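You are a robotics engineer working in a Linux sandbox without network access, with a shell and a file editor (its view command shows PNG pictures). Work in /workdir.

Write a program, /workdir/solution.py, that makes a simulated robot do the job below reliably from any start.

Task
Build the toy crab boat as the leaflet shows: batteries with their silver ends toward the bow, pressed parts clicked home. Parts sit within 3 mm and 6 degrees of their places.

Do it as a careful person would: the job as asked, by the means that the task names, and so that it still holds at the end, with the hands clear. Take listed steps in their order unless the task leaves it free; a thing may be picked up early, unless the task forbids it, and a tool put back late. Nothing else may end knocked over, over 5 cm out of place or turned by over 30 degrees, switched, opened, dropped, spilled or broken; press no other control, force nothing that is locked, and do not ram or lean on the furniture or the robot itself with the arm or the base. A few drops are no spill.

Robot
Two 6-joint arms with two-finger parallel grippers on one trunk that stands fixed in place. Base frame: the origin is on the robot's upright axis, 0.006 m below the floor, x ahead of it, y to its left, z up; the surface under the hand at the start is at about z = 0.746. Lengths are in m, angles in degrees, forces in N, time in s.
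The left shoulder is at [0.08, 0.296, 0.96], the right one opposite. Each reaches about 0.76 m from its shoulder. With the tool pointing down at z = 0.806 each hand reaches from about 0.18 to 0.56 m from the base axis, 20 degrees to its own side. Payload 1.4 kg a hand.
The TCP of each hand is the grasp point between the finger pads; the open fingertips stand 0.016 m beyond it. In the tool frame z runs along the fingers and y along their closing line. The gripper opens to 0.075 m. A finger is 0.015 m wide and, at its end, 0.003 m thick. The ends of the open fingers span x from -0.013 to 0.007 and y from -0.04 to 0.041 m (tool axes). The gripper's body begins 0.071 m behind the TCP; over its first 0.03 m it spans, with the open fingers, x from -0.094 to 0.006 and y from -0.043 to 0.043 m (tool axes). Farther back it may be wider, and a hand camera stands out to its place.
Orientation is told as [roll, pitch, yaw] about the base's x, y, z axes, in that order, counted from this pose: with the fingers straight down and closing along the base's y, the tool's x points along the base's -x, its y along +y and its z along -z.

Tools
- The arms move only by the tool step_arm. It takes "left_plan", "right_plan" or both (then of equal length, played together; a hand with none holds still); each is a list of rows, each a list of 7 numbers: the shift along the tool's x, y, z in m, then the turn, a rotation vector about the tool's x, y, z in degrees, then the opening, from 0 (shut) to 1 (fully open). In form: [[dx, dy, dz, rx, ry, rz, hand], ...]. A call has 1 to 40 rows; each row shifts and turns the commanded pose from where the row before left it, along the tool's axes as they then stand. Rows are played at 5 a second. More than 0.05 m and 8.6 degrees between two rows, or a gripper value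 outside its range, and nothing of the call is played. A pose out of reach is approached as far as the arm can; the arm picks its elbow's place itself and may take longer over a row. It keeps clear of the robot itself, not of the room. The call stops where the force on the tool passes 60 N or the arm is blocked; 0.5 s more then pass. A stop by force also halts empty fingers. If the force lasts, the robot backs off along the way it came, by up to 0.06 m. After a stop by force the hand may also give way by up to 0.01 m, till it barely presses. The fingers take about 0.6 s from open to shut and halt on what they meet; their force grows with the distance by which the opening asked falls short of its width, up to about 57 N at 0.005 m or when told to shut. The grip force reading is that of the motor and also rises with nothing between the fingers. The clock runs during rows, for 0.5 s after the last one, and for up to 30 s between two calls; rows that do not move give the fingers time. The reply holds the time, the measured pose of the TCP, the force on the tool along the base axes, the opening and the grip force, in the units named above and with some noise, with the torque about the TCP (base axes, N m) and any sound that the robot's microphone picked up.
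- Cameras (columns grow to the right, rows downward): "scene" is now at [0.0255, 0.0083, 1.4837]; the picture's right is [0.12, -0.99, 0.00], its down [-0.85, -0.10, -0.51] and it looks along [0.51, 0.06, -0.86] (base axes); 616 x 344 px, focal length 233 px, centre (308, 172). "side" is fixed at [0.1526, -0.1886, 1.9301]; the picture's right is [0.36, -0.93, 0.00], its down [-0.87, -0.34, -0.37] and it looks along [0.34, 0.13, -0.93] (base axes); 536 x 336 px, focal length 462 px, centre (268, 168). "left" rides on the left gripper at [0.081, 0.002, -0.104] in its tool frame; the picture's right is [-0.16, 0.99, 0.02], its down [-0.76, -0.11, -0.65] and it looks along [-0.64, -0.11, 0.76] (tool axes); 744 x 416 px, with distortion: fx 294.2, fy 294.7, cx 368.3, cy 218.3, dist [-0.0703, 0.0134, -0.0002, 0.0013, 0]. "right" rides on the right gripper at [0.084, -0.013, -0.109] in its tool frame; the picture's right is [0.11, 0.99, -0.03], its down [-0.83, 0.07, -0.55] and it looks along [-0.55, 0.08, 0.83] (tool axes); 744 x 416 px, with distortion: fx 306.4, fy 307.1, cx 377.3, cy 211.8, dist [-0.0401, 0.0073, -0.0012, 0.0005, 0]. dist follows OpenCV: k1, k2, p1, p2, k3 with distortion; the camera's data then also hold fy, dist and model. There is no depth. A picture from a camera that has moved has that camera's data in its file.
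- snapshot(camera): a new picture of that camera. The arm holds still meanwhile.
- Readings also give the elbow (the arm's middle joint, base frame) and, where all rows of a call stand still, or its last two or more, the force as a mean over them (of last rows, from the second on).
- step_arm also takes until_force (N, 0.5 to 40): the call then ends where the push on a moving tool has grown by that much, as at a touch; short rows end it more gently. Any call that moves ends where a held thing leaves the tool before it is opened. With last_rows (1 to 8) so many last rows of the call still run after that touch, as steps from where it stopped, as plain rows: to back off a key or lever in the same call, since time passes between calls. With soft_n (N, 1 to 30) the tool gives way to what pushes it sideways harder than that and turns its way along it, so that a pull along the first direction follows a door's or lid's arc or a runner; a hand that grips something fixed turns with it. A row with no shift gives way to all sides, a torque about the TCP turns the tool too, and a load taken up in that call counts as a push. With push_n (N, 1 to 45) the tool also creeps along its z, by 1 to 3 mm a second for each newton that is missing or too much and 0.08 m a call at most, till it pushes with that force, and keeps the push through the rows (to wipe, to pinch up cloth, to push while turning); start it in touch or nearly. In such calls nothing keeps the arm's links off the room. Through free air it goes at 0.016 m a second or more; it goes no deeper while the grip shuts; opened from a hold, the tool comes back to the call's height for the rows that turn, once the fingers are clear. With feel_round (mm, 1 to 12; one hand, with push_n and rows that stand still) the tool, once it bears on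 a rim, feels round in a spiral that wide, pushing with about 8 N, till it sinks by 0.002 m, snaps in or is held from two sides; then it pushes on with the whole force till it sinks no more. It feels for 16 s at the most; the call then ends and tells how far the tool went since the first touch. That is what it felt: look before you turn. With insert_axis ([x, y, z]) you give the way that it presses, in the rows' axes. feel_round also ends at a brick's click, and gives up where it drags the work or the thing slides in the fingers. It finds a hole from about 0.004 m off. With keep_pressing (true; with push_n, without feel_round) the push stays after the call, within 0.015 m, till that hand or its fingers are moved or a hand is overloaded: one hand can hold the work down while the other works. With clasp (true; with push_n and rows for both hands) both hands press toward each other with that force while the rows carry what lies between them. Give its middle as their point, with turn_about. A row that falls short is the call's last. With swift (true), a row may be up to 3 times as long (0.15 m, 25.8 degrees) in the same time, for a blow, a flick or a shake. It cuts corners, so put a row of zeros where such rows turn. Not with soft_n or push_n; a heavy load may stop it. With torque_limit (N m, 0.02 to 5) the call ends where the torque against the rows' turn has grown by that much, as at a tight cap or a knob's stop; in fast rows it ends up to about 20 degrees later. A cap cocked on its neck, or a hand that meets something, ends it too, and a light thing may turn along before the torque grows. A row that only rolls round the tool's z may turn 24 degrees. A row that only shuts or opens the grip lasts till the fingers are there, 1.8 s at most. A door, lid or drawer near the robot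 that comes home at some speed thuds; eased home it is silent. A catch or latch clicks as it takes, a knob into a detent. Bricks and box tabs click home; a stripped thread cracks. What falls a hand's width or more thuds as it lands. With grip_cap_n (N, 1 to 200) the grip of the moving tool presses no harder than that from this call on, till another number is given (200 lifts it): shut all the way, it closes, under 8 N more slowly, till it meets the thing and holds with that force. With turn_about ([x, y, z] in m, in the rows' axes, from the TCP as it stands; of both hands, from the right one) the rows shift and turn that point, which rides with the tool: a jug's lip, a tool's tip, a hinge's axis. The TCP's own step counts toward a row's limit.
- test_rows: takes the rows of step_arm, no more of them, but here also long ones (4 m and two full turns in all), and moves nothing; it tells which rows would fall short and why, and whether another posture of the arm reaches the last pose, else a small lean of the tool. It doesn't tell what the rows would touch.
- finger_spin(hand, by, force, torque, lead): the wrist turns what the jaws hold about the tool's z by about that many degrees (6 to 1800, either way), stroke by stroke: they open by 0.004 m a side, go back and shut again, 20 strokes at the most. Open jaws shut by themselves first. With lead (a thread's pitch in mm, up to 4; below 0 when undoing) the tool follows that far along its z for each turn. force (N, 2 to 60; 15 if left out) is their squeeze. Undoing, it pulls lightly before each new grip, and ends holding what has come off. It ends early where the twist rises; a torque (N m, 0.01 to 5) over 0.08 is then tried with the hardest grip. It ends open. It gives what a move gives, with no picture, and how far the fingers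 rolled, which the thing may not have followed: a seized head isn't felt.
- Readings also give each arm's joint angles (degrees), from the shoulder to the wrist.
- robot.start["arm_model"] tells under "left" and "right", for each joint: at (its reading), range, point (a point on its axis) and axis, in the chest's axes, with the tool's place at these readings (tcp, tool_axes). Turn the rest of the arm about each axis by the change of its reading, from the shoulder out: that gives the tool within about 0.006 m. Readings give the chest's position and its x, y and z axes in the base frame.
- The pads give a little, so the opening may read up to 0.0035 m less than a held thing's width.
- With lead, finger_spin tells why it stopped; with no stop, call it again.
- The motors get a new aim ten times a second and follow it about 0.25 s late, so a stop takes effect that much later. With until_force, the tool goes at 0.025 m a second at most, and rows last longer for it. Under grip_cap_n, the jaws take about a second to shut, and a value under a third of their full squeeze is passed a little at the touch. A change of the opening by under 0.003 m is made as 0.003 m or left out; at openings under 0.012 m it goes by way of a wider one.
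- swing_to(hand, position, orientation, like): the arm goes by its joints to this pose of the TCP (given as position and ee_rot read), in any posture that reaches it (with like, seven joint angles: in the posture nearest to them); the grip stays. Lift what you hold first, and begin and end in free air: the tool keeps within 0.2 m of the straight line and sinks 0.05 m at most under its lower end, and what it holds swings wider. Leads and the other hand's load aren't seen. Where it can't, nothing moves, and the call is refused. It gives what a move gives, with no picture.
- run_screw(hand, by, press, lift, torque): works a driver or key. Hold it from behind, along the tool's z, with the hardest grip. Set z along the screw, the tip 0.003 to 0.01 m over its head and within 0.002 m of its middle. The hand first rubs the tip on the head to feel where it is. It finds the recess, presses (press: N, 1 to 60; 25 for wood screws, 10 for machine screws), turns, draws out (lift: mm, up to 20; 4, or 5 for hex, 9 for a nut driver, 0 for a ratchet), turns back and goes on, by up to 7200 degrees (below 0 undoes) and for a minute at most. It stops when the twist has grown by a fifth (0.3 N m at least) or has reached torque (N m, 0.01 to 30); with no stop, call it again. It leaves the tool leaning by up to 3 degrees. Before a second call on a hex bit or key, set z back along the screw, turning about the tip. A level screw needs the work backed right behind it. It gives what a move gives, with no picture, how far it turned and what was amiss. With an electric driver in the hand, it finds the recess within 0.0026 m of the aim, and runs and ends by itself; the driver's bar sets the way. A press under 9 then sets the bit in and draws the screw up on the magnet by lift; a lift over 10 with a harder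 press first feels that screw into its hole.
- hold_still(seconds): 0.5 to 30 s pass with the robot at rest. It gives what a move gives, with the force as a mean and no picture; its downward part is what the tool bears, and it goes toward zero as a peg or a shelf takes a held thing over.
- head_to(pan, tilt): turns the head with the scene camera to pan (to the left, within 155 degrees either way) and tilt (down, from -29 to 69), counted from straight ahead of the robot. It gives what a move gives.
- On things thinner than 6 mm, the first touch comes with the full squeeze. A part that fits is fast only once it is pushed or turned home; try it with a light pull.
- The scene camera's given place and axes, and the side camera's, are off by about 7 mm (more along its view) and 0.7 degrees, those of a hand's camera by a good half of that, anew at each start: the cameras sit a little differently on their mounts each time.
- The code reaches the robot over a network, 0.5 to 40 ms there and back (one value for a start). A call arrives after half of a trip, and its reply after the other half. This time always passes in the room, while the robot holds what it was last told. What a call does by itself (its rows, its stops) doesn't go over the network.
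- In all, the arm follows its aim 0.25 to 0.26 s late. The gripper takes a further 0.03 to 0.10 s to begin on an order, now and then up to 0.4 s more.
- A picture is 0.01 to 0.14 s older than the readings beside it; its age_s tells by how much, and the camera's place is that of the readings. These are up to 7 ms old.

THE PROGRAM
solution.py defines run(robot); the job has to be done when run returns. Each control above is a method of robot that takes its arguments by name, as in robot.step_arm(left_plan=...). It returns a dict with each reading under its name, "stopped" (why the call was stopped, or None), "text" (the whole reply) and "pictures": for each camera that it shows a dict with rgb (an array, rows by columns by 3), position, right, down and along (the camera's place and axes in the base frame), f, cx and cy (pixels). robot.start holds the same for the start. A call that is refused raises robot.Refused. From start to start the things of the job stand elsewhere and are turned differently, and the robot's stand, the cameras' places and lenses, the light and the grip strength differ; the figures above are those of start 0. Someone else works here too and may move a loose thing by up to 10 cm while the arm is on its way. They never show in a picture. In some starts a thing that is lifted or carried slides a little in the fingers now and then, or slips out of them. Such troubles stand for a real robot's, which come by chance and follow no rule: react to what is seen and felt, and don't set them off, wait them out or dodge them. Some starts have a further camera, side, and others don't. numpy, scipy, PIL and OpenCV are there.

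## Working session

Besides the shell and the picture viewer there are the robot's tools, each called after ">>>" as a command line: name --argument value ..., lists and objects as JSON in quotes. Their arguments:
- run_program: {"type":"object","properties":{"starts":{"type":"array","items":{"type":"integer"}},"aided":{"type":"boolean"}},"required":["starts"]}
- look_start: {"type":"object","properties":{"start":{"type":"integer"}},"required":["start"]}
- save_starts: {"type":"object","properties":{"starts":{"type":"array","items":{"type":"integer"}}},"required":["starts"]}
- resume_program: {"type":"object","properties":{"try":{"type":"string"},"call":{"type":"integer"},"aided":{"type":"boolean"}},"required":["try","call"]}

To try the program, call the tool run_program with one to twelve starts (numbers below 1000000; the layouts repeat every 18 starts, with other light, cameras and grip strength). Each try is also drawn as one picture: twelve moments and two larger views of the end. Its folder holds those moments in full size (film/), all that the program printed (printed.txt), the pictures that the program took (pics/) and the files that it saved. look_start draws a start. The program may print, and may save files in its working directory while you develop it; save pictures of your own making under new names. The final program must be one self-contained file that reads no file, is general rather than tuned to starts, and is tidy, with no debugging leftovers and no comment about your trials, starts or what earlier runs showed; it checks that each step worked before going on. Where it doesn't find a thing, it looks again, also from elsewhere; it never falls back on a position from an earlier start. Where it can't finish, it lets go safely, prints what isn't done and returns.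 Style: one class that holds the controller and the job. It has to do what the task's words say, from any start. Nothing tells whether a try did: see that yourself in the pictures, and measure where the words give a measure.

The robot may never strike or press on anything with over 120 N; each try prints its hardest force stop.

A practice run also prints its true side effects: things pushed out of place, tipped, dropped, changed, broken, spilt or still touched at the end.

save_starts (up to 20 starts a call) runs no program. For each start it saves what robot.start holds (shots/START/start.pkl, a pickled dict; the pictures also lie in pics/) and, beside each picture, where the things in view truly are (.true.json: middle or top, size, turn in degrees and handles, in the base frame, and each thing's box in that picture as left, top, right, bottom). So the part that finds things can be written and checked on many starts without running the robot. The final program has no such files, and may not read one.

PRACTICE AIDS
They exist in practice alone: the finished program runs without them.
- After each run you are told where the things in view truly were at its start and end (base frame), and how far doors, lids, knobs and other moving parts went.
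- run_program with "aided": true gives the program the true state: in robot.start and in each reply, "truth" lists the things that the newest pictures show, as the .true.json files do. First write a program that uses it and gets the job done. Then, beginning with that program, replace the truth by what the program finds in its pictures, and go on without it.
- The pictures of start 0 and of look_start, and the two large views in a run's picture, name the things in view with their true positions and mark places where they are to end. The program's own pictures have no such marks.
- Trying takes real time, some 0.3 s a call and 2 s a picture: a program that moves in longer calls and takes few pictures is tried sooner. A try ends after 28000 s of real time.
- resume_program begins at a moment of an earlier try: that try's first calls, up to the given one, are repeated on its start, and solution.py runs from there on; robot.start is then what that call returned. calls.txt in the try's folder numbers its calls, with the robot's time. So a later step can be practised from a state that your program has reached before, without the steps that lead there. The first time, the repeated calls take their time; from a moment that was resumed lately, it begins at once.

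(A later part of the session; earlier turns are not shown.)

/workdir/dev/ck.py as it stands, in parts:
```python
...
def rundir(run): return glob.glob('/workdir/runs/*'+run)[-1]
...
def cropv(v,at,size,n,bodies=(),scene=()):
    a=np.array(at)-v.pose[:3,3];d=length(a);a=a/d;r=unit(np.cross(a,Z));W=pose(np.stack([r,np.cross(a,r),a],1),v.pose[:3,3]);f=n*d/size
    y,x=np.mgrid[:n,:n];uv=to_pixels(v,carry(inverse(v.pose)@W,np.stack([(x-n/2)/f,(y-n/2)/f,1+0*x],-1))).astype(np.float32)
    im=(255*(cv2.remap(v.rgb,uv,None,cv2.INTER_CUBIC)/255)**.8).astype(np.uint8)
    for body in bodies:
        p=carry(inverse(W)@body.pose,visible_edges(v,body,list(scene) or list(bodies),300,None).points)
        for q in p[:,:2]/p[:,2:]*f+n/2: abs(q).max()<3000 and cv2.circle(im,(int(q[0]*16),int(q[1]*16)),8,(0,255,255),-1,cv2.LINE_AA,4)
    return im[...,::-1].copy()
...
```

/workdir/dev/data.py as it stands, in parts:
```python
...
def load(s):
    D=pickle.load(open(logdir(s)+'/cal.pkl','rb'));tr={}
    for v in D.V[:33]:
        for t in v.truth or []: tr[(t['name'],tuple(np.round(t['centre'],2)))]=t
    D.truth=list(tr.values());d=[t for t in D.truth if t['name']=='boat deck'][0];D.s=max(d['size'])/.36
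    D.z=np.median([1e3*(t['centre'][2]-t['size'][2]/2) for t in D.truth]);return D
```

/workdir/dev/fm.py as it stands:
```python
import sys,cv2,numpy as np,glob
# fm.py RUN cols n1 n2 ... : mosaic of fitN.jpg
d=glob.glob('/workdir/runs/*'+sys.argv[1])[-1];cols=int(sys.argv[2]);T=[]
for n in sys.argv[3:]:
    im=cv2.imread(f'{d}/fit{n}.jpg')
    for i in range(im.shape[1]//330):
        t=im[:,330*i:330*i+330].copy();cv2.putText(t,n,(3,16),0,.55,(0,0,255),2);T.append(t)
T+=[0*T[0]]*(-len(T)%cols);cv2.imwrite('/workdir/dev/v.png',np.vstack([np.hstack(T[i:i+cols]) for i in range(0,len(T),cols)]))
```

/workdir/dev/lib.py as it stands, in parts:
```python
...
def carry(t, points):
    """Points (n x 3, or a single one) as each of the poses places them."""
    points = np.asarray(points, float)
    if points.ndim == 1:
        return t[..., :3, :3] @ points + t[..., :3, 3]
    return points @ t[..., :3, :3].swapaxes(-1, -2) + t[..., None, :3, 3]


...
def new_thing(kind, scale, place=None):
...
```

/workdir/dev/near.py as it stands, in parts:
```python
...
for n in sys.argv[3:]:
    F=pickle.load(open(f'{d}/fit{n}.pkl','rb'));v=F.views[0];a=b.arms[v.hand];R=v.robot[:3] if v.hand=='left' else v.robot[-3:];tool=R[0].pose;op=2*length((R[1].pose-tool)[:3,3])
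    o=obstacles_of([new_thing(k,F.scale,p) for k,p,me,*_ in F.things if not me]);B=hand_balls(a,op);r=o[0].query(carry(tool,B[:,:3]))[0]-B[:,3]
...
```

```bash
cd /workdir && awk '$1>=586 && $1<=660 {print $1,$2,$3,$NF}' runs/050_start42/plays.txt | tr '\n' ';' | cut -c1-1500; echo; grep -n "def drum" -A12 src/35_shapes.py; grep -n '"drum"' src/*.py; cat dev/ck.py
```

```text
587 glide left 32.7;590 glide left 32.7;591 glide left 32.7;592 set_fingers left 19.7;593 set_fingers left 19.7;594 set_fingers left 24.6;595 set_fingers left 40.5;596 glide left 40.5;597 glide left 0.0;600 glide left 0.0;603 glide left 32.9;606 glide left 32.9;607 glide left 32.9;608 settle left 32.9;609 set_fingers left 20.3;610 set_fingers left 20.0;611 set_fingers left 24.8;612 set_fingers left 40.8;613 glide left 40.8;614 glide left 0.0;617 glide left 0.0;620 glide left 32.9;623 glide left 32.9;624 glide left 32.9;625 set_fingers left 20.0;626 set_fingers left 20.0;627 set_fingers left 24.8;628 set_fingers left 40.8;629 glide left 40.8;630 glide left 0.0;633 glide left 0.0;636 glide left 32.9;639 glide left 32.9;640 glide left 32.9;641 settle left 32.9;642 set_fingers left 20.3;643 set_fingers left 20.0;644 set_fingers left 24.8;645 set_fingers left 40.8;646 glide left 40.8;647 glide left 0.0;650 glide left 0.0;653 glide left 32.9;656 glide left 32.9;657 glide left 32.9;658 settle left 32.9;659 settle left 32.9;660 settle left 32.9;

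96:def drum_shape():
97-    flange, inner, outer = 11.0, 14.6, 17.8
98-    return [rod("rope", 9.0, -inner, inner, ALONG_Y), rod("brass", 2.1, -26, 26, ALONG_Y),
99-            rod("brass", flange, inner, outer, ALONG_Y), rod("brass", flange, -outer, -inner, ALONG_Y)]
100-
101-
102-def hatch_shape():
103-    under, top = 5.6, 8.1
104-    return [block("green", 0, 0, 25, 31, 0, under), block("green", 0, 0, 33.9, 39.8, under, top),
105-            rod("brass", 5.6, top, 19.3)]
106-
107-
108-def mast_shape():
src/35_shapes.py:174:    "drum": design(drum_shape(), twofold(Z), Y),
src/50_plan.py:141:    "drum": [((0, 0, 0), X, 17.4, 0), ((0, 0, 0), Y, 52, 3)],
src/50_plan.py:508:    new_step("drum", "deck", (-13.1, 0, 19.5), 14),
import os;os.environ.setdefault('OPENBLAS_NUM_THREADS','1')
import sys;sys.path.insert(0,'/workdir/dev')
from lib import *
import pickle,glob,time
np.set_printoptions(precision=1,suppress=True,linewidth=220)
def ck(run,n):
    b=BoatBuilder.__new__(BoatBuilder);vars(b).update(pickle.load(open(glob.glob('/workdir/runs/*'+run)[-1]+f'/ck{n}.pkl','rb')));return b
def fake(n):
    b=pickle.load(open(glob.glob(f'/workdir/runs/*_start{n}/b.pkl')[0],'rb'))
    b.things=[t if t.kind=='leaflet' else Record(**{**vars(new_thing(t.kind,b.scale,t.pose)),'sure':t.sure}) for t in b.things]
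    for h,a in b.arms.items(): a.joints=a.aim=mirrored(h,PARKED);a.asked=a.opening=0
    return b
COL={'wood':(140,190,220),'brown':(50,80,120),'slipway':(40,70,110),'blue':(110,50,20),'oxide':(40,40,140),'black':(20,20,20),'white':(240,240,240),'lead':(90,90,90),'red':(30,30,220),'cell':(40,100,20),'green':(60,130,40),'net':(40,90,190),'orange':(30,110,250),'yellow':(30,190,230),'red lamp':(0,0,255),'green lamp':(0,220,0),'brass':(40,160,190),'any':(200,200,255)}
def topmap(b,k=.55,label=''):
    im=np.full((int(900*k),int(1500*k),3),170,np.uint8);px=lambda p:np.round(np.stack([(700-p[...,1])*k,(1000-p[...,0])*k],-1)).astype(np.int32)
    cv2.fillConvexPoly(im,px(b.top),(215,215,215));F=[];names=list(PAINTS)
    for t in b.scene():
        c=carry(t.pose,t.mesh.corners)[t.mesh.faces];F+=[(f[:,2].mean(),f,names[p]) for f,p in zip(c,t.mesh.paints)]
    for _,f,p in sorted(F,key=lambda x:x[0]): cv2.fillConvexPoly(im,px(f),COL.get(p,(150,150,150)))
    for a in b.arms.values():
        for r in(690,750): cv2.circle(im,tuple(map(int,px(a.root[:3,3]))),int(r*k),(255,0,0),1)
    cv2.putText(im,str(label),(5,25),0,.9,(0,0,255),2);return im
def fake_views(n,b):
    _,V,_=pickle.load(open(glob.glob(f'/workdir/runs/*_start{n}/cal2.pkl')[0],'rb'))
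    for a in b.arms.values(): a.odds=paint_odds(a.white)
    for v in V:
        v.white,v.odds=b.arms[v.hand].white,b.arms[v.hand].odds
        for x in [v]+v.robot: x.pose=b.trunk.pose@x.pose
    return V
def rundir(run): return glob.glob('/workdir/runs/*'+run)[-1]
def pictures(run):
    "call number -> picture file"
    d=rundir(run);F=sorted((f for f in glob.glob(d+'/pics/*.png') if '/000_' not in f),key=lambda f:int(os.path.basename(f).split('_')[0]))
    return dict(zip([int(l.split()[0]) for l in open(d+'/calls.txt') if 'snapshot' in l],F))
def picture(f):
    import json;return {**json.load(open(f[:-3]+'json')),'rgb':cv2.imread(f)[...,::-1]}
def plays(run): return {int(w[0]):(w[1],w[2],np.array(w[3:],float)) for w in map(str.split,open(rundir(run)+'/plays.txt'))}
def survey_of(run):
    d=rundir(run);f=d+'/cal2.pkl'
    if not os.path.exists(f):
        st=pickle.load(open('/workdir/shots/%s/start.pkl'%run.split('start')[1],'rb'));b=BoatBuilder(Record(start=st));V=[];PI=list(pictures(run).values());M={}
        for h,a in b.arms.items(): M[h]=inverse(tool_pose(arm_root(h),a.joints))@a.lens.pose;a.joints=a.aim=mirrored(h,PARKED);a.opening=a.asked=0
        for h,a in b.arms.items():
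            for a.aim in mirrored(h,SURVEY):
                p=picture(PI[len(V)]);a.joints=solve_arm(arm_root(h),camera_pose(p)@inverse(M[h]));b.robot.snapshot=lambda camera:{'text':'','pictures':{camera:p}};V.append(b.snapshot(a))
            a.joints=a.aim=mirrored(h,PARKED)
        M=b.calibrate(V);b.robot=b.reply=None;pickle.dump((b,V,M),open(f,'wb'))
    return pickle.load(open(f,'rb'))
def cropv(v,at,size,n,bodies=(),scene=()):
    a=np.array(at)-v.pose[:3,3];d=length(a);a=a/d;r=unit(np.cross(a,Z));W=pose(np.stack([r,np.cross(a,r),a],1),v.pose[:3,3]);f=n*d/size
    y,x=np.mgrid[:n,:n];uv=to_pixels(v,carry(inverse(v.pose)@W,np.stack([(x-n/2)/f,(y-n/2)/f,1+0*x],-1))).astype(np.float32)
    im=(255*(cv2.remap(v.rgb,uv,None,cv2.INTER_CUBIC)/255)**.8).astype(np.uint8)
    for body in bodies:
        p=carry(inverse(W)@body.pose,visible_edges(v,body,list(scene) or list(bodies),300,None).points)
        for q in p[:,:2]/p[:,2:]*f+n/2: abs(q).max()<3000 and cv2.circle(im,(int(q[0]*16),int(q[1]*16)),8,(0,255,255),-1,cv2.LINE_AA,4)
    return im[...,::-1].copy()
def cropl(v,at,size,n,lines):
    im=cropv(v,at,size,n);a=np.array(at)-v.pose[:3,3];d=length(a);a=a/d;r=unit(np.cross(a,Z));W=pose(np.stack([r,np.cross(a,r),a],1),v.pose[:3,3]);f=n*d/size
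    for l in lines:
        if l.view is v:
            p=carry(inverse(W)@l.body.pose,l.edges.points)
            for q,w in zip(p[:,:2]/p[:,2:]*f+n/2,l.fit):
                if abs(q).max()<3000: cv2.circle(im,(int(q[0]*16),int(q[1]*16)),10,(255,0,255) if w<.25 else (255,255,0) if l.body is lines[0].body else (0,255,0),-1,cv2.LINE_AA,4)
    return im
def spy_fit():
    import lib;F=[];f=lib.fit_edges
    def g(*a,**k): r=f(*a,**k);F.append(r);return r
    lib.fit_edges=g;return F
SURVEYED=lambda:[f[14:-6] for f in sorted(glob.glob('/workdir/runs/*/b.pkl'),key=lambda f:int(f[:-6].split('start')[1]))]
```

```bash
cd /workdir && grep -n "^HOLDS" -B6 -A75 src/50_plan.py
```

```text
126-
127-
128-# Where a part can be held: the point between the pads, the closing line, the width, and a cost.
129-# A part that swivels on its peg is turned by one of its flats.
130-FLATS = {"mast": [((0, y, 97.4), X, 3.6, 0) for y in (-19, 19)],
131-         "rudder": [((-20, 0, 27), Y, 3.6, 0), ((-27, 0, 18), Y, 3.6, 1)]}
132:HOLDS = {
133-    "ballast": [((0, 0, 12), Y, 23.6, 0), ((0, 0, 12), X, 53.6, 0), ((0, 0, 7.6), Z, 15.3, 1)],
134-    "motor": [((0, 0, 12), Y, 23.6, 0), ((0, 0, 14), Y, 23.6, 1.5), ((1.1, 0, 17), X, 29.7, 5), ((0, 0, 9), Z, 18, 1)],
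135-    "battery": [((0, 0, 0), Y, 13.6, 0), ((0, 0, 0), X, 48.4, 3)],
136-    "rudder": FLATS["rudder"] + all_round((0, 0, 34), 13.4, 5, range(45, 136, 15))
137-              + [((-14.5, y, 19), turn(Z, -8 * np.sign(y))[:3, 0], 42.4, 4 * abs(y)) for y in (-2.4, -1.7, 1.7, 2.4)]
138-              + [((1, 0, 30.2), Z, 23.7, 2)],
139-    "deck": [((46.1, 0, 13), X, 49.4, 1), ((32, 0, 13), Y, 43.2, 3), ((-13.1, 0, 16), Y, 46.6, 0)],
140-    "creel": [((0, 0, 18), Y, 38.4, 0), ((0, 0, 11.5), X, 30, 4)],
141-    "drum": [((0, 0, 0), X, 17.4, 0), ((0, 0, 0), Y, 52, 3)],
142-    "hatch": all_round((0, 0, 15), 11.6) + [((0, 0, 7), X, 34.1, 3), ((0, 0, 7), Y, 40, 3)],
143-    "mast": all_round((0, 0, 10), 15.8, 0) + all_round((0, 0, 32), 7.1, 1) + all_round((0, 0, 65), 6.5, 2),
144-    "ring": [((0, 0, 5.8), X, 35, 0)],
145-    "wheelhouse": [((0, 0, 33), Y, 50.2, 0), ((0, 0, 33), X, 56.2, 0.5), ((0, 0, 21), Z, 41.8, 2),
146-                   *[((0, y, 35), Y, 3.3, 3) for y in (-23.4, 23.4)], *[((x, 0, 35), X, 3.3, 3) for x in (-26.4, 26.4)]],
147-    "roof": all_round((-16.1, 0, 17.5), 11.4, 0.5) + [((0, 0, 8), Y, 55.5, 0)],
148-    "red light": [((0, 0, 10), X, 12.6, 0), ((0, 0, 13), X, 12.6, 1)],
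149-    "green light": [((0, 0, 10), X, 12.6, 0), ((0, 0, 13), X, 12.6, 1)],
150-    "stack": [((0, 0, 25), X, 21.4, 0)],
151-}
152-PAD_X = -2
153-PAD = shift(PAD_X, 0, 10)
154-FINGERTIP = np.array([PAD_X, 0, 15.5])
155-BACK_OFF = 55
156-LIFT = 40
157-
158-
159-def grasp_spread(mesh, grasp):
160-    """The covariance of a held part's pose: it may have slid along the pads, or turned between them."""
161-    into = np.kron(np.eye(2), grasp[:3, :3].T)
162-    return (into @ np.diag([2, 0.5, 2, *np.radians([1.2, 1, 1.2])]) ** 2 @ into.T + swivel_spread(mesh, 0 * Z, Z, 3)
163-            + swivel_spread(mesh, (inverse(grasp) @ PAD)[:3, 3], grasp[1, :3], 4))
164-
165-
166-def grips_of(part, scale, arm, holds=HOLDS):
167-    """The tool poses, in a part's own frame, in which the hand can hold it."""
168-    body = obstacles_of([Record(mesh=part.mesh, pose=shift(z=1000))])
169-    depths, leans = np.array([12, 10, 7, 2]), np.r_[0:360:5, 42.5:360:90, 47.5:360:90]
170-    hands = pairs(pairs(turn(Y, leans), twofold(Z)), shift(-PAD_X, 0, -depths))
171-    rows = []
172-    for centre, line, width, cost in holds[part.kind]:
173-        down = X if line[2] else -Z
174-        tools = pose(np.stack([np.cross(line, down), line, down], 1), scale * np.array(centre)) @ hands
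175-        fits = np.all([ball_room(body, shift(z=1000) @ tools, hand_balls(arm, scale * width + gap), 2) > least
176-                       for gap, least in ((3, 0.3), (12, 1))], 0)
177-        for gap in (12, 24):
178-            balls = hand_balls(arm, scale * width + gap)
179-            fits[fits] = ball_room(body, shift(z=1000) @ tools[fits], balls[balls[:, 2] < -15], 6) > 5
180-        rows += [(tool, scale * width, cost + (depth / 8) ** 2, scale * np.array(centre))
181-                 for tool, depth in zip(tools[fits], np.resize(depths, len(tools))[fits])]
182-    return Record(**dict(zip(("tools", "widths", "costs", "centres"), map(np.array, zip(*rows)))))
183-
184-
185-def grip_options(arm, grips, places, rise, wanted=True):
186-    """The grips that an arm reaches on a part in any of the places, and can lift it by rise with."""
187-    upward = places[:, 2, :3] @ grips.tools[:, :3, :3]
188-    grip, place = np.nonzero((upward[..., 2] < 0.1) & (abs(upward[..., 1]) < 0.62) & np.reshape(wanted, (-1, 1)))
189-    tools = places[place] @ grips.tools[grip]
190-    tilt, low_eye = angle(tools[:, :3, 2], -Z), np.maximum(0.35 - tools[:, 2, :3] @ unit(arm.mount[:3, 3]), 0)
191-    cost = posture_cost(arm, tools) + (tilt / 40) ** 2 + (tilt / 55) ** 6 + 12 * tools[:, 2, 1] ** 2 + 12 * low_eye ** 2
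192-    good = np.isfinite(cost)
193-    ends = np.array([shift(z=rise) @ tools[good], tools[good] @ shift(z=-BACK_OFF)])
194-    balls = np.vstack([hand_balls(arm, 30)[-len(PALM_BALLS) - 1:] + (0, 0, 0, 2), FINGER_BALLS])
195-    good[good] = np.isfinite(posture_cost(arm, ends)).all(0) & (table_room(tools[good], balls) > 1.2)
196-    return Record(grip=grip[good], place=places[place[good]], tool=tools[good], cost=cost[good], rise=rise,
197-                  opening=np.full(good.sum(), np.nan))
198-
199-
200-def check_option(arm, grips, options, number, obstacles, gaps):
201-    """Adds to an option's cost how tight it is for the hand, with the best of the gaps beside the part."""
202-    tool, width = options.tool[number], grips.widths[options.grip[number]]
203-    balls = hand_balls(arm, width)
204-    room = ball_room(obstacles, tool[None], balls, 2)[0]
205-    if room > 1.2:
206-        lifted = shift(z=np.linspace(0, options.rise, 4)) @ tool
207-        room = min(ball_room(obstacles, lifted, balls, 12).min(), link_room(arm, obstacles, lifted[::3], 12).min())
```

```bash
cd /workdir && ls runs/050_start42/fit6[0-2]*.jpg runs/050_start42/fit9[3-6]*.jpg; cat src/37_robot.py; grep -n "def hand_balls" -B8 -A14 src/50_plan.py; sed -n 207,262p src/50_plan.py
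```

```text
runs/050_start42/fit605.jpg
runs/050_start42/fit622.jpg
runs/050_start42/fit943.jpg
runs/050_start42/fit947.jpg
runs/050_start42/fit967.jpg
# ---------------------------------------------------------------- the robot's own shape

# Sections of a finger: z, its two ends along x, and its inner and outer face beyond half the opening.
FINGER = np.array([(-58, -94, 6.3, 2.8, 23), (-50, -76, 6.3, 2.5, 22), (-40, -57, 6.3, 1.8, 19),
                   (-30, -44, 6.3, 1.2, 14.5), (-20, -34, 6.3, .7, 10), (-10, -25, 6.3, .4, 6),
                   (0, -18, 6.3, .2, 4.2), (10, -11, 5.5, 0, 2.5), (15.5, -6, 3, 0, 1.2)])


def finger_shape(side, margin):
    rings = [[(x, side * y, z + margin) for x, y in ((fore + margin, outer + margin), (aft - margin, outer + margin),
                                                     (aft - margin, inner), (fore + margin, inner))][::side]
             for z, aft, fore, inner, outer in FINGER]
    return [loft(rings, "robot")]


FINGER_MESHES = {side: mesh_of(finger_shape(side, 0.8)) for side in (1, -1)}
PALM_MESH = mesh_of([block("robot", -44, 0, 106, 132, -95, -56), block("robot", -44, 0, 80, 80, -230, -95),
                     block("robot", 30, 0, 100, 24, -135, -112)])
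CAMERA_MESH = mesh_of([block("robot", 0, 0, 44, 44, -34, 4)])
LINK_MESHES = {1: mesh_of([rod("robot", 58, -50, 314)]), 2: mesh_of([rod("robot", 58, -50, 302, turn(Y, 76.2))]),
               3: mesh_of([rod("robot", 58, -124, 50), rod("robot", 44, 0, 112, shift(z=-64) @ ALONG_X)])}


def arm_bodies(frames, opening, mount, own):
    """What of an arm can hide things from a camera, which may be its own."""
    bodies = [(PALM_MESH, frames[6])] + [(FINGER_MESHES[s], frames[6] @ shift(y=s * opening / 2)) for s in (1, -1)]
    if not own:
        bodies += [(CAMERA_MESH, frames[6] @ mount)] + [(LINK_MESHES[j], frames[j]) for j in LINK_MESHES]
    return [Record(mesh=mesh, pose=place) for mesh, place in bodies]
30-        mesh, plain = body.mesh, body.mesh.paints.max() <= PAINT["robot"]
31-        if not hasattr(mesh, "dots"):
32-            mesh.dots = [surface_points(mesh, int(mesh.areas.sum() / (150 if plain else area)) + 9)[0] for area in (2.5, 30)]
33-        fine.append(carry(body.pose, mesh.dots[0]))
34-        coarse.append(carry(body.pose, mesh.dots[1]))
35-    return [cKDTree(np.vstack(points), balanced_tree=False) for points in (fine, coarse)]
36-
37-
38:def hand_balls(arm, opening, rough=False):
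39-    """The hand, in the tool's frame."""
40-    finger = FINGER_BALLS + (0, opening / 2, 0, 0)
41-    if rough:
42-        finger = np.vstack([finger[finger[:, 3] < 5][::4] + (0, 0, 0, 1), finger[finger[:, 3] >= 5]])
43-    finger = np.vstack([finger, [(x, opening / 2 + 16, -66, 10) for x in (-84, -57, -31, -4)]])
44-    return np.vstack([finger, finger * (1, -1, 1, 1), PALM_BALLS, np.r_[carry(arm.mount, (0, 0, -14)), 16]])
45-
46-
47-def table_room(poses, balls):
48-    """For each pose, the height of the lowest ball over the table, which the fingertips may touch."""
49-    return (poses[:, 2, :3] @ balls[:, :3].T + poses[:, 2, 3:] - balls[:, 3] + 2 * (balls[:, 3] < 2)).min(1)
50-
51-
52-def ball_room(obstacles, poses, balls, enough, table=True):
        room = min(ball_room(obstacles, lifted, balls, 12).min(), link_room(arm, obstacles, lifted[::3], 12).min())
    best = (np.inf, 0)
    for opening in np.minimum(width + 2 * np.array(gaps), FULL_OPENING) if room > 1.2 else ():
        least = min(room, ball_room(obstacles, tool @ shift(z=[0, -8, -25, -BACK_OFF]), hand_balls(arm, opening), 12).min())
        if least > 1.2:
            best = min(best, (12 / least + 4 * gaps[0] / (opening - width), opening))
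    options.cost[number] += best[0]
    options.opening[number] = best[1]


def plan_move(arm, part, start, goals, rise, obstacles, limit=np.inf):
    """The best way for one arm to take a part from start to one of the goals, if it costs less than limit."""
    grips = part.grips
    take = grip_options(arm, grips, start @ lookalikes(part, 10), LIFT)
    leave = grip_options(arm, grips, goals, rise, np.isin(np.arange(len(grips.costs)), take.grip))
    while len(leave.grip):
        least = np.full((2, len(grips.costs)), np.inf)
        hopes = [options.cost + 3 * np.isnan(options.opening) for options in (take, leave)]
        for row, options, hope in zip(least, (take, leave), hopes):
            np.minimum.at(row, options.grip, hope)
        total = least.sum(0) + grips.costs
        grip = total.argmin()
        if not total[grip] < limit:
            break
        first, second = (np.where(options.grip == grip, hope, np.inf).argmin() for options, hope in zip((take, leave), hopes))
        if np.isnan(leave.opening[second]):
            check_option(arm, grips, leave, second, obstacles, (3.5, 2))
        elif np.isnan(take.opening[first]):
            check_option(arm, grips, take, first, obstacles, (8, 5, 3))
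        else:
            twin = inverse(start) @ take.place[first]
            return Record(arm=arm, cost=total[grip], goal=leave.place[second] @ inverse(twin), hold=grips.tools[grip],
                          grip=twin @ grips.tools[grip], centre=carry(twin, grips.centres[grip]), width=grips.widths[grip],
                          opening=take.opening[first])
    return None


def best_move(arms, part, start, goals, rise, obstacles, limit=np.inf):
    best = None
    for arm in arms:
        best = plan_move(arm, part, start, goals, rise, obstacles, best.cost if best else limit) or best
    return best


def link_costs(arms, part, stops, ends, rise, obstacles=None):
    """For each stop in the open, about what it costs to move a part between there and one of the ends."""
    grips, costs = part.grips, np.full(len(stops), np.inf)
    for arm in arms:
        options, least = grip_options(arm, grips, ends, rise), np.full(len(grips.costs), np.inf)
        order = np.argsort(options.cost + grips.costs[options.grip])
        if not obstacles:
            np.minimum.at(least, options.grip, options.cost + 3)
        for number in np.r_[order[:200], order[200::len(order) // 300 + 1]]:
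            if options.cost[number] + 4 < least[options.grip[number]]:
                check_option(arm, grips, options, number, obstacles, (4,))
                least[options.grip[number]] = min(least[options.grip[number]], options.cost[number])
```

```bash
cd /workdir && python3 - <<'E'
import cv2,numpy as np
a=cv2.imread('runs/050_start42/fit622.jpg');b=cv2.imread('runs/050_start42/fit943.jpg')
cv2.imwrite('dev/v.png',cv2.resize(np.hstack([a,b]),None,fx=1.3,fy=1.3))
E
awk '$1>=918 && $1<=948' runs/050_start42/log.txt | cut -c1-150 | head -30; awk '$1>=918 && $1<=936 {print $1,$2,$3,$16,$17,$18,$19,$20,$21,$NF}' runs/050_start42/plays.txt | head -20
```

```text
 918 1705 1578  locate True [676.1 348.7   9.1] up[-0.  0.  1.] hd-70
 918 1705 1585  pick drum [676.1 348.7   9.1] up[-0.  0.  1.] hd-70 left c25 w17 op33 tilt 36>35 to[524.8  19.2  85.9]
 921 1717 1591    refit [66] [114] mv [1.2 0.4 0. ] 0.5 c
 936 1737 1603  picked True op 18.9 37.4
 943 1753 1618   refit [57 71] [166 837] mv [ 2.3 -0.1  1.2] 0.8 c [0.1 0.1 0. ] [-0.2 -0.3 -0. ] [ 0.   0.2 -0. ]
 943 1753 1618   refit [57 71] [163 843] mv [ 2.3 -0.2  1.2] 0.7 c [0.  0.1 0.1] [-0.1 -0.3 -0. ] [ 0.1  0.1 -0. ]
 947 1756 1623   refit [53 69] [160 841] mv [2.3 0.  1.1] 0.8 c [ 0.1  0.1 -0.1] [-0.2 -0.1 -0.1] [-0.1  0.1  0. ]
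 947 1756 1623   refit [56 69] [160 831] mv [0.2 0.1 0.1] 0.9 c [ 0.1  0.2 -0.1] [-0.1 -0.2 -0. ] [-0.1  0.2  0. ]
919 glide left 4.825 55.77 70.623 14.626 0.528 16.305 32.9
922 glide left 4.989 65.653 57.329 17.196 0.487 16.218 32.9
923 glide left 4.988 69.792 51.495 18.904 0.799 16.396 32.9
924 settle left 4.982 69.718 51.59 18.886 0.49 16.007 32.9
925 settle left 4.97 69.716 51.58 18.883 0.522 16.101 32.9
926 settle left 4.93 69.712 51.585 18.887 0.54 16.115 32.9
927 settle left 4.939 69.711 51.59 18.872 0.705 16.098 32.9
928 settle left 4.977 69.715 51.582 18.884 0.631 16.226 32.9
929 settle left 4.923 69.722 51.562 18.864 0.583 16.205 32.9
930 settle left 4.98 69.704 51.556 18.88 0.691 16.273 32.9
931 settle left 4.945 69.707 51.782 18.575 0.506 16.227 32.9
932 settle left 4.956 69.696 51.696 18.695 0.523 16.183 32.9
933 settle left 4.956 69.684 51.698 18.703 0.522 16.183 32.9
934 set_fingers left 4.91 69.682 51.695 18.711 0.609 16.111 19.2
935 set_fingers left 4.96 69.675 51.705 18.719 0.589 16.092 18.9
936 glide left 4.901 65.906 49.549 25.16 0.625 16.096 18.9
```

View /workdir/dev/v.png

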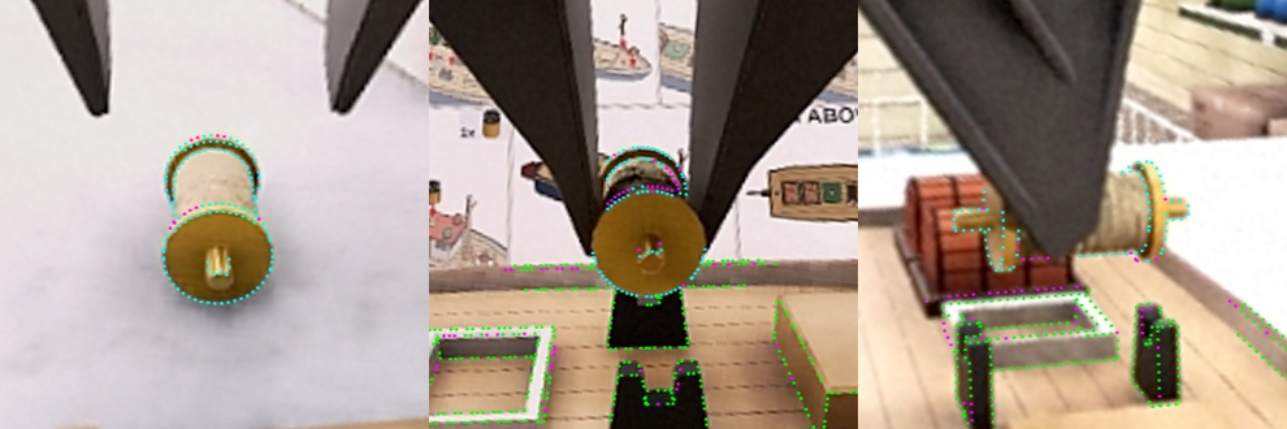

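```bash
cd /workdir && awk '$1>=1100 && $1<=1156 || $1>=1440' runs/050_start42/log.txt | grep -v "refit" | cut -c1-170 | head -60; ls runs/050_start42/fit1[1-5]*.jpg | sed 's/.*fit//' | tr '\n' ' '
```

```text
1100 1993 1859  misfit [ 0.7 -0.1  0.  -0.   0.1  0. ] 
1100 1993 1859 ===== ring True
1100 1993 1859 ===== mast
1100 1993 1861  pick mast [619.4 546.5   0.1] up[0. 0. 1.] hd130 left c14 w6 op22 tilt 42>42 to[528.7 -85.   71.1]
1111 2020 1877  picked True op 5.4 52.6
1126 2046 1904  inserted True [ 0.8  2.5 -0.4  1.2 -0.8 -1.2] entry 11.5
1132 2052 1918  misfit [ 0.2 -0.9 -0.5 -0.4 -0.2 -9.5] 
1132 2052 1918  swivel
1146 2081 1935   settle 5 1.8
1154 2095 1954   misfit [-1.5 -0.1  0.2  0.4 -0.3 -1.1] 
1154 2095 1954 ===== mast True
1154 2095 1954 ===== wheelhouse
1154 2095 1954  pick wheelhouse [ 498.  -312.9    0. ] up[-0. -0.  1.] hd-37 right c12 w3 op19 tilt 30>30 to[526.7 -37.3  70.8]
1440 2631 2642  misfit [-0.  -0.4  0.8 -0.8  0.2  0.3] 
1440 2631 2642 ===== stack True
1448 2652 2658 misfit [-1.1 -0.3  0.1 -0.3 -0.6 -2.4] 
1448 2652 2658 ===== rudder
1448 2652 2658 ===== rudder True
1456 2674 2675 misfit [-5.   1.1  6.1 13.2  2.9 -1.7] 
1456 2674 2675 ===== mast
1456 2674 2675  pick mast [528.5 -87.4  78.7] up[-0.1  0.2  1. ] hd91 right c12 w6 op22 tilt 27>40 to[529.5 -82.4  72.5]
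1471 2703 2697  picked True op 5.7 53.1
1478 2714 2709  slid True 2 [4.5 3.4]
1489 2730 2736  settle 10 1.9
1500 2744 2767   pressed False [3] op 5.7
1500 2744 2767  inserted True [ 0.9 -3.8  4.4  0.4  0.2 -1.5] entry 11.5
1506 2750 2780  misfit [ 0.6  4.2  6.9 14.9  0.3  2. ] unsure
1514 2769 2794    search 14 2 0.58
1514 2769 2794  locate True [452.9 -72.2  72. ] up[ 1.   0.1 -0. ] hd79
1514 2769 2802  pick mast [452.9 -72.2  72. ] up[ 1.   0.1 -0. ] hd79 left c16 w15 op31 tilt 24>24 to[421.1 189.4   8. ]
1519 2791 2814   noappr
1519 2791 2814  picked False op 31.1 0.0
1527 2813 2831    search 14 2 0.38
1530 2824 2843   search 50 3 0.45
1536 2843 2858    search 14 2 0.36
1545 2866 2889   search 140 7 0.34
1545 2866 2898    boat [0. 0. 0.]
1100.jpg 1105.jpg 1118.jpg 1122.jpg 1132.jpg 1137.jpg 1154.jpg 1157.jpg 1174.jpg 1178.jpg 1191.jpg 1196.jpg 1205.jpg 1214.jpg 1231.jpg 1237.jpg 1249.jpg 126.jpg 1262.jpg 1265.jpg 1282.jpg 1294.jpg 1307.jpg 1311.jpg 1315.jpg 1327.jpg 1330.jpg 1356.jpg 1379.jpg 138.jpg 1384.jpg 1392.jpg 1404.jpg 1407.jpg 1422.jpg 1427.jpg 1440.jpg 1448.jpg 1456.jpg 1459.jpg 1478.jpg 1491.jpg 1506.jpg 1519.jpg 152.jpg 159.jpg 
```

```bash
cd /workdir && cat > dev/t40.py <<'E'
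from ck import *
# crops of a given kind's place in the views saved with each fit: RUN kind size n...
run,kind,size=sys.argv[1],sys.argv[2],int(sys.argv[3]);d=rundir(run);ims=[]
for n in sys.argv[4:]:
    R=pickle.load(open(f'{d}/fit{n}.pkl','rb'));t=[new_thing(k,R.scale,p) for k,p,*_ in R.things if k==kind][0]
    for v in R.views:
        im=cropv(v,carry(t.pose,t.mesh.middle*.6),size,260);cv2.putText(im,n+v.hand[0],(3,15),0,.5,(0,0,255),2);ims.append(im)
ims+=[0*ims[0]]*(-len(ims)%6)
cv2.imwrite('/workdir/dev/v.png',np.vstack([np.hstack(ims[i:i+6]) for i in range(0,len(ims),6)]))
E
cd dev && python3 t40.py 050_start42 mast 170 1154 1191 1249 1311 1327 1384 1404 1427 1440 1456 1491 1506
```

```text
(no output)
```

View /workdir/dev/v.png

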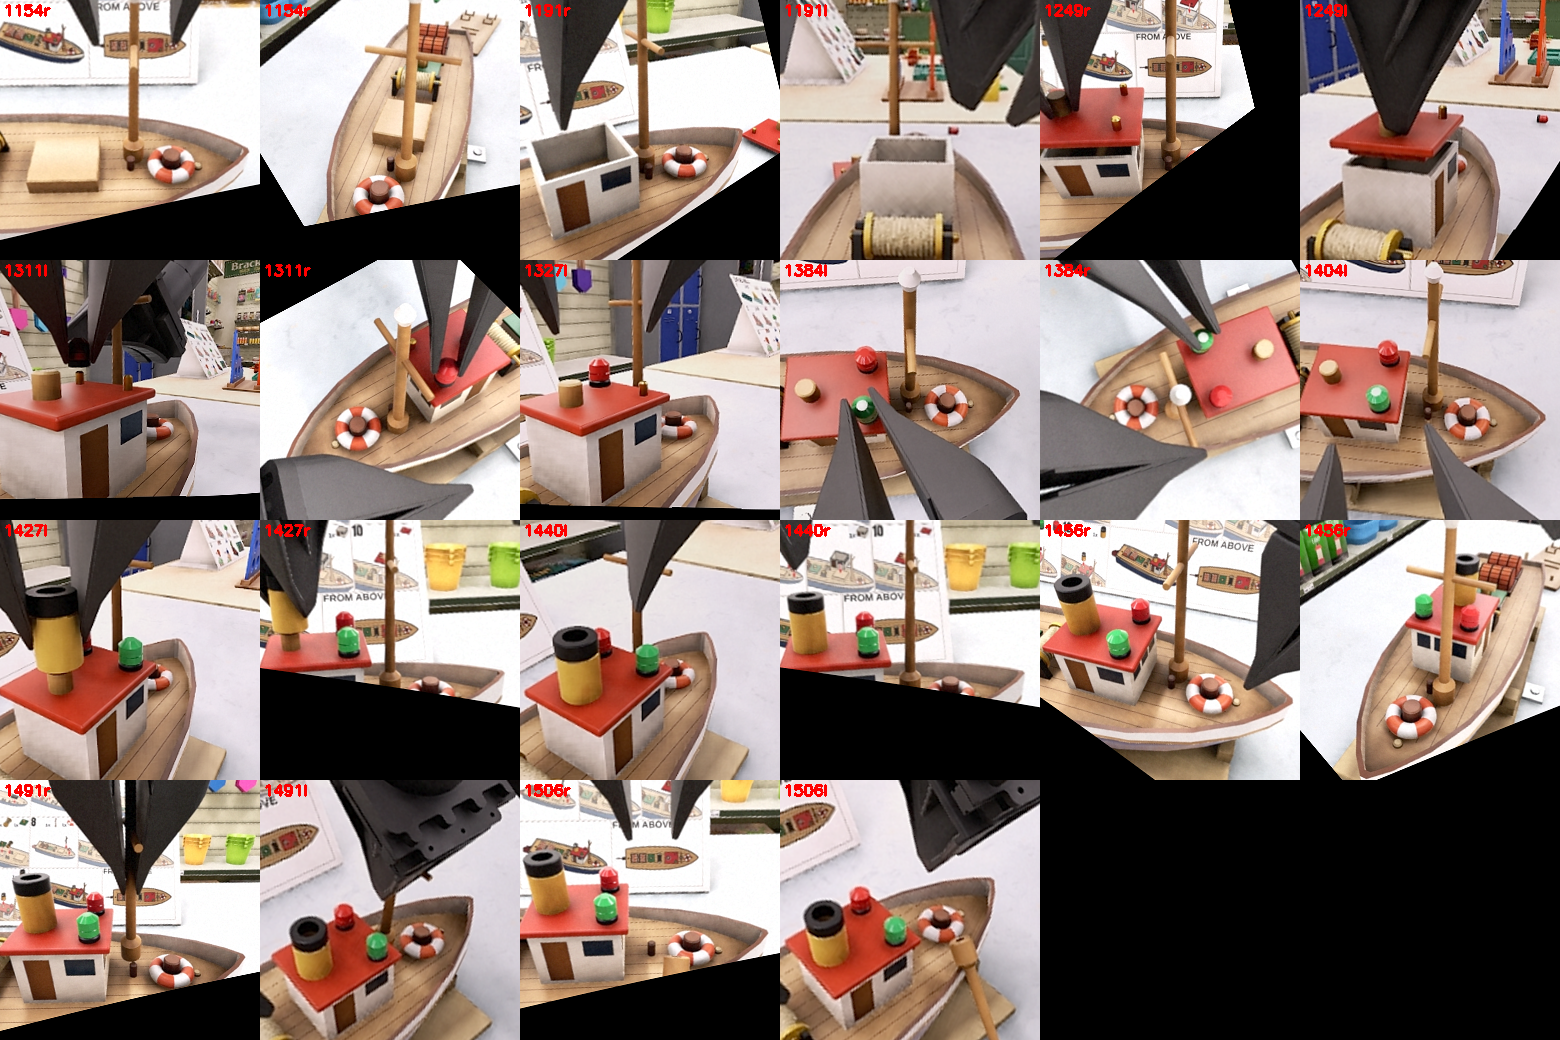

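```bash
cd /workdir && python3 dev/fm.py 050_start42 2 1118 1122 1132 1154 1456 1491; awk '$1>=1118 && $1<=1132' runs/050_start42/log.txt | cut -c1-150 | awk 'NR<10 || NR%4==0' | head -24;  awk '$1>=1118 && $1<=1131 {print $1,$2,$3,$16,$17,$18,$19,$20,$21,$NF}' runs/050_start42/plays.txt | head -20
```

```text
1118 2034 1891   refit [41 63] [188 851] mv [-1.3  0.3 -0.7] 2.3 c [0.  0.1 0.2] [-0.1 -0.1  0.3] [0.1 0.1 0.1]
1118 2034 1891   refit [40 64] [188 856] mv [-1.2  0.2 -0.7] 2.7 c [0.  0.1 0.2] [-0.  -0.1  0.3] [0.1 0.1 0.1]
1122 2039 1897   refit [42 62] [186 888] mv [-1.   0.4 -1.3] 2.2 c [ 0.1  0.2 -0. ] [-0.2 -0.2  0.6] [0.1 0.2 0. ]
1122 2039 1898   refit [41 62] [197 882] mv [-0.7  0.2 -0. ] 3.2 c [0.  0.1 0.2] [-0.  -0.   0.4] [0.1 0.2 0.2]
1126 2046 1904  inserted True [ 0.8  2.5 -0.4  1.2 -0.8 -1.2] entry 11.5
1132 2052 1915   refit [49 66] [364 873] mv [ 0.5  0.2 -0.2] 9.5 c [ 0.  -0.1  0.1] [-0.4 -0.2  0.5] [-0.2 -0.   0.3]
1132 2052 1915   refit [42 66] [374 869] mv [ 0.2  0.2 -0.1] 12.4 c [ 0.1 -0.1 -0. ] [-0.3 -0.2  0.5] [-0.2 -0.   0.3]
1132 2052 1915   refit [49 66] [362 872] mv [ 0.6  0.1 -0.2] 0.9 c [-0.  -0.1  0.1] [-0.3 -0.1  0.5] [-0.2 -0.   0.2]
1132 2052 1916   refit [41 66] [385 875] mv [ 0.2  0.2 -0.1] 3.2 c [-0.1 -0.1  0.2] [-0.2 -0.2  0.3] [-0.1 -0.1  0.2]
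1132 2052 1916   refit [42 66] [362 871] mv [ 0.5  0.1 -0.2] 15.8 c [ 0.1 -0.2  0. ] [-0.4 -0.2  0.6] [-0.2  0.   0.3]
1132 2052 1917   refit [39 66] [392 875] mv [ 0.5  0.1 -0.2] 22.6 c [-0.  -0.1  0.2] [-0.3 -0.2  0.4] [-0.2 -0.1  0.2]
1132 2052 1918   refit [41 66] [408 882] mv [ 1.6  0.1 -1.4] 3.7 c [-0.2  0.2  0.5] [ 0.1 -0.1  0.1] [0.1 0.  0.2]
1132 2052 1918   refit [33 67] [391 871] mv [-0.2 -0.6  0.3] 13.5 c [0.2 0.6 0.5] [0.5 0.3 0.1] [0.5 0.4 0.2]
1119 glide left -44.183 53.784 54.213 27.527 21.393 22.409 5.4
1120 settle left -44.144 54.077 54.529 26.544 20.801 22.396 5.4
1123 settle left -44.157 54.111 54.535 26.626 20.643 21.823 5.4
1124 bow left -44.167 54.777 54.501 26.591 20.605 21.806 5.4
1125 push left -44.149 55.517 54.6 26.601 20.322 21.832 5.4
1126 glide left -44.193 55.772 54.598 26.516 20.422 21.844 5.4
1127 push left -44.112 55.7 54.579 26.596 20.426 21.901 5.4
1128 set_fingers left -44.122 55.683 54.599 26.605 20.389 21.903 11.3
1129 set_fingers left -44.124 55.689 54.59 26.594 20.362 21.867 30.5
1130 glide left -46.213 44.784 64.764 27.982 21.767 23.622 30.5
```

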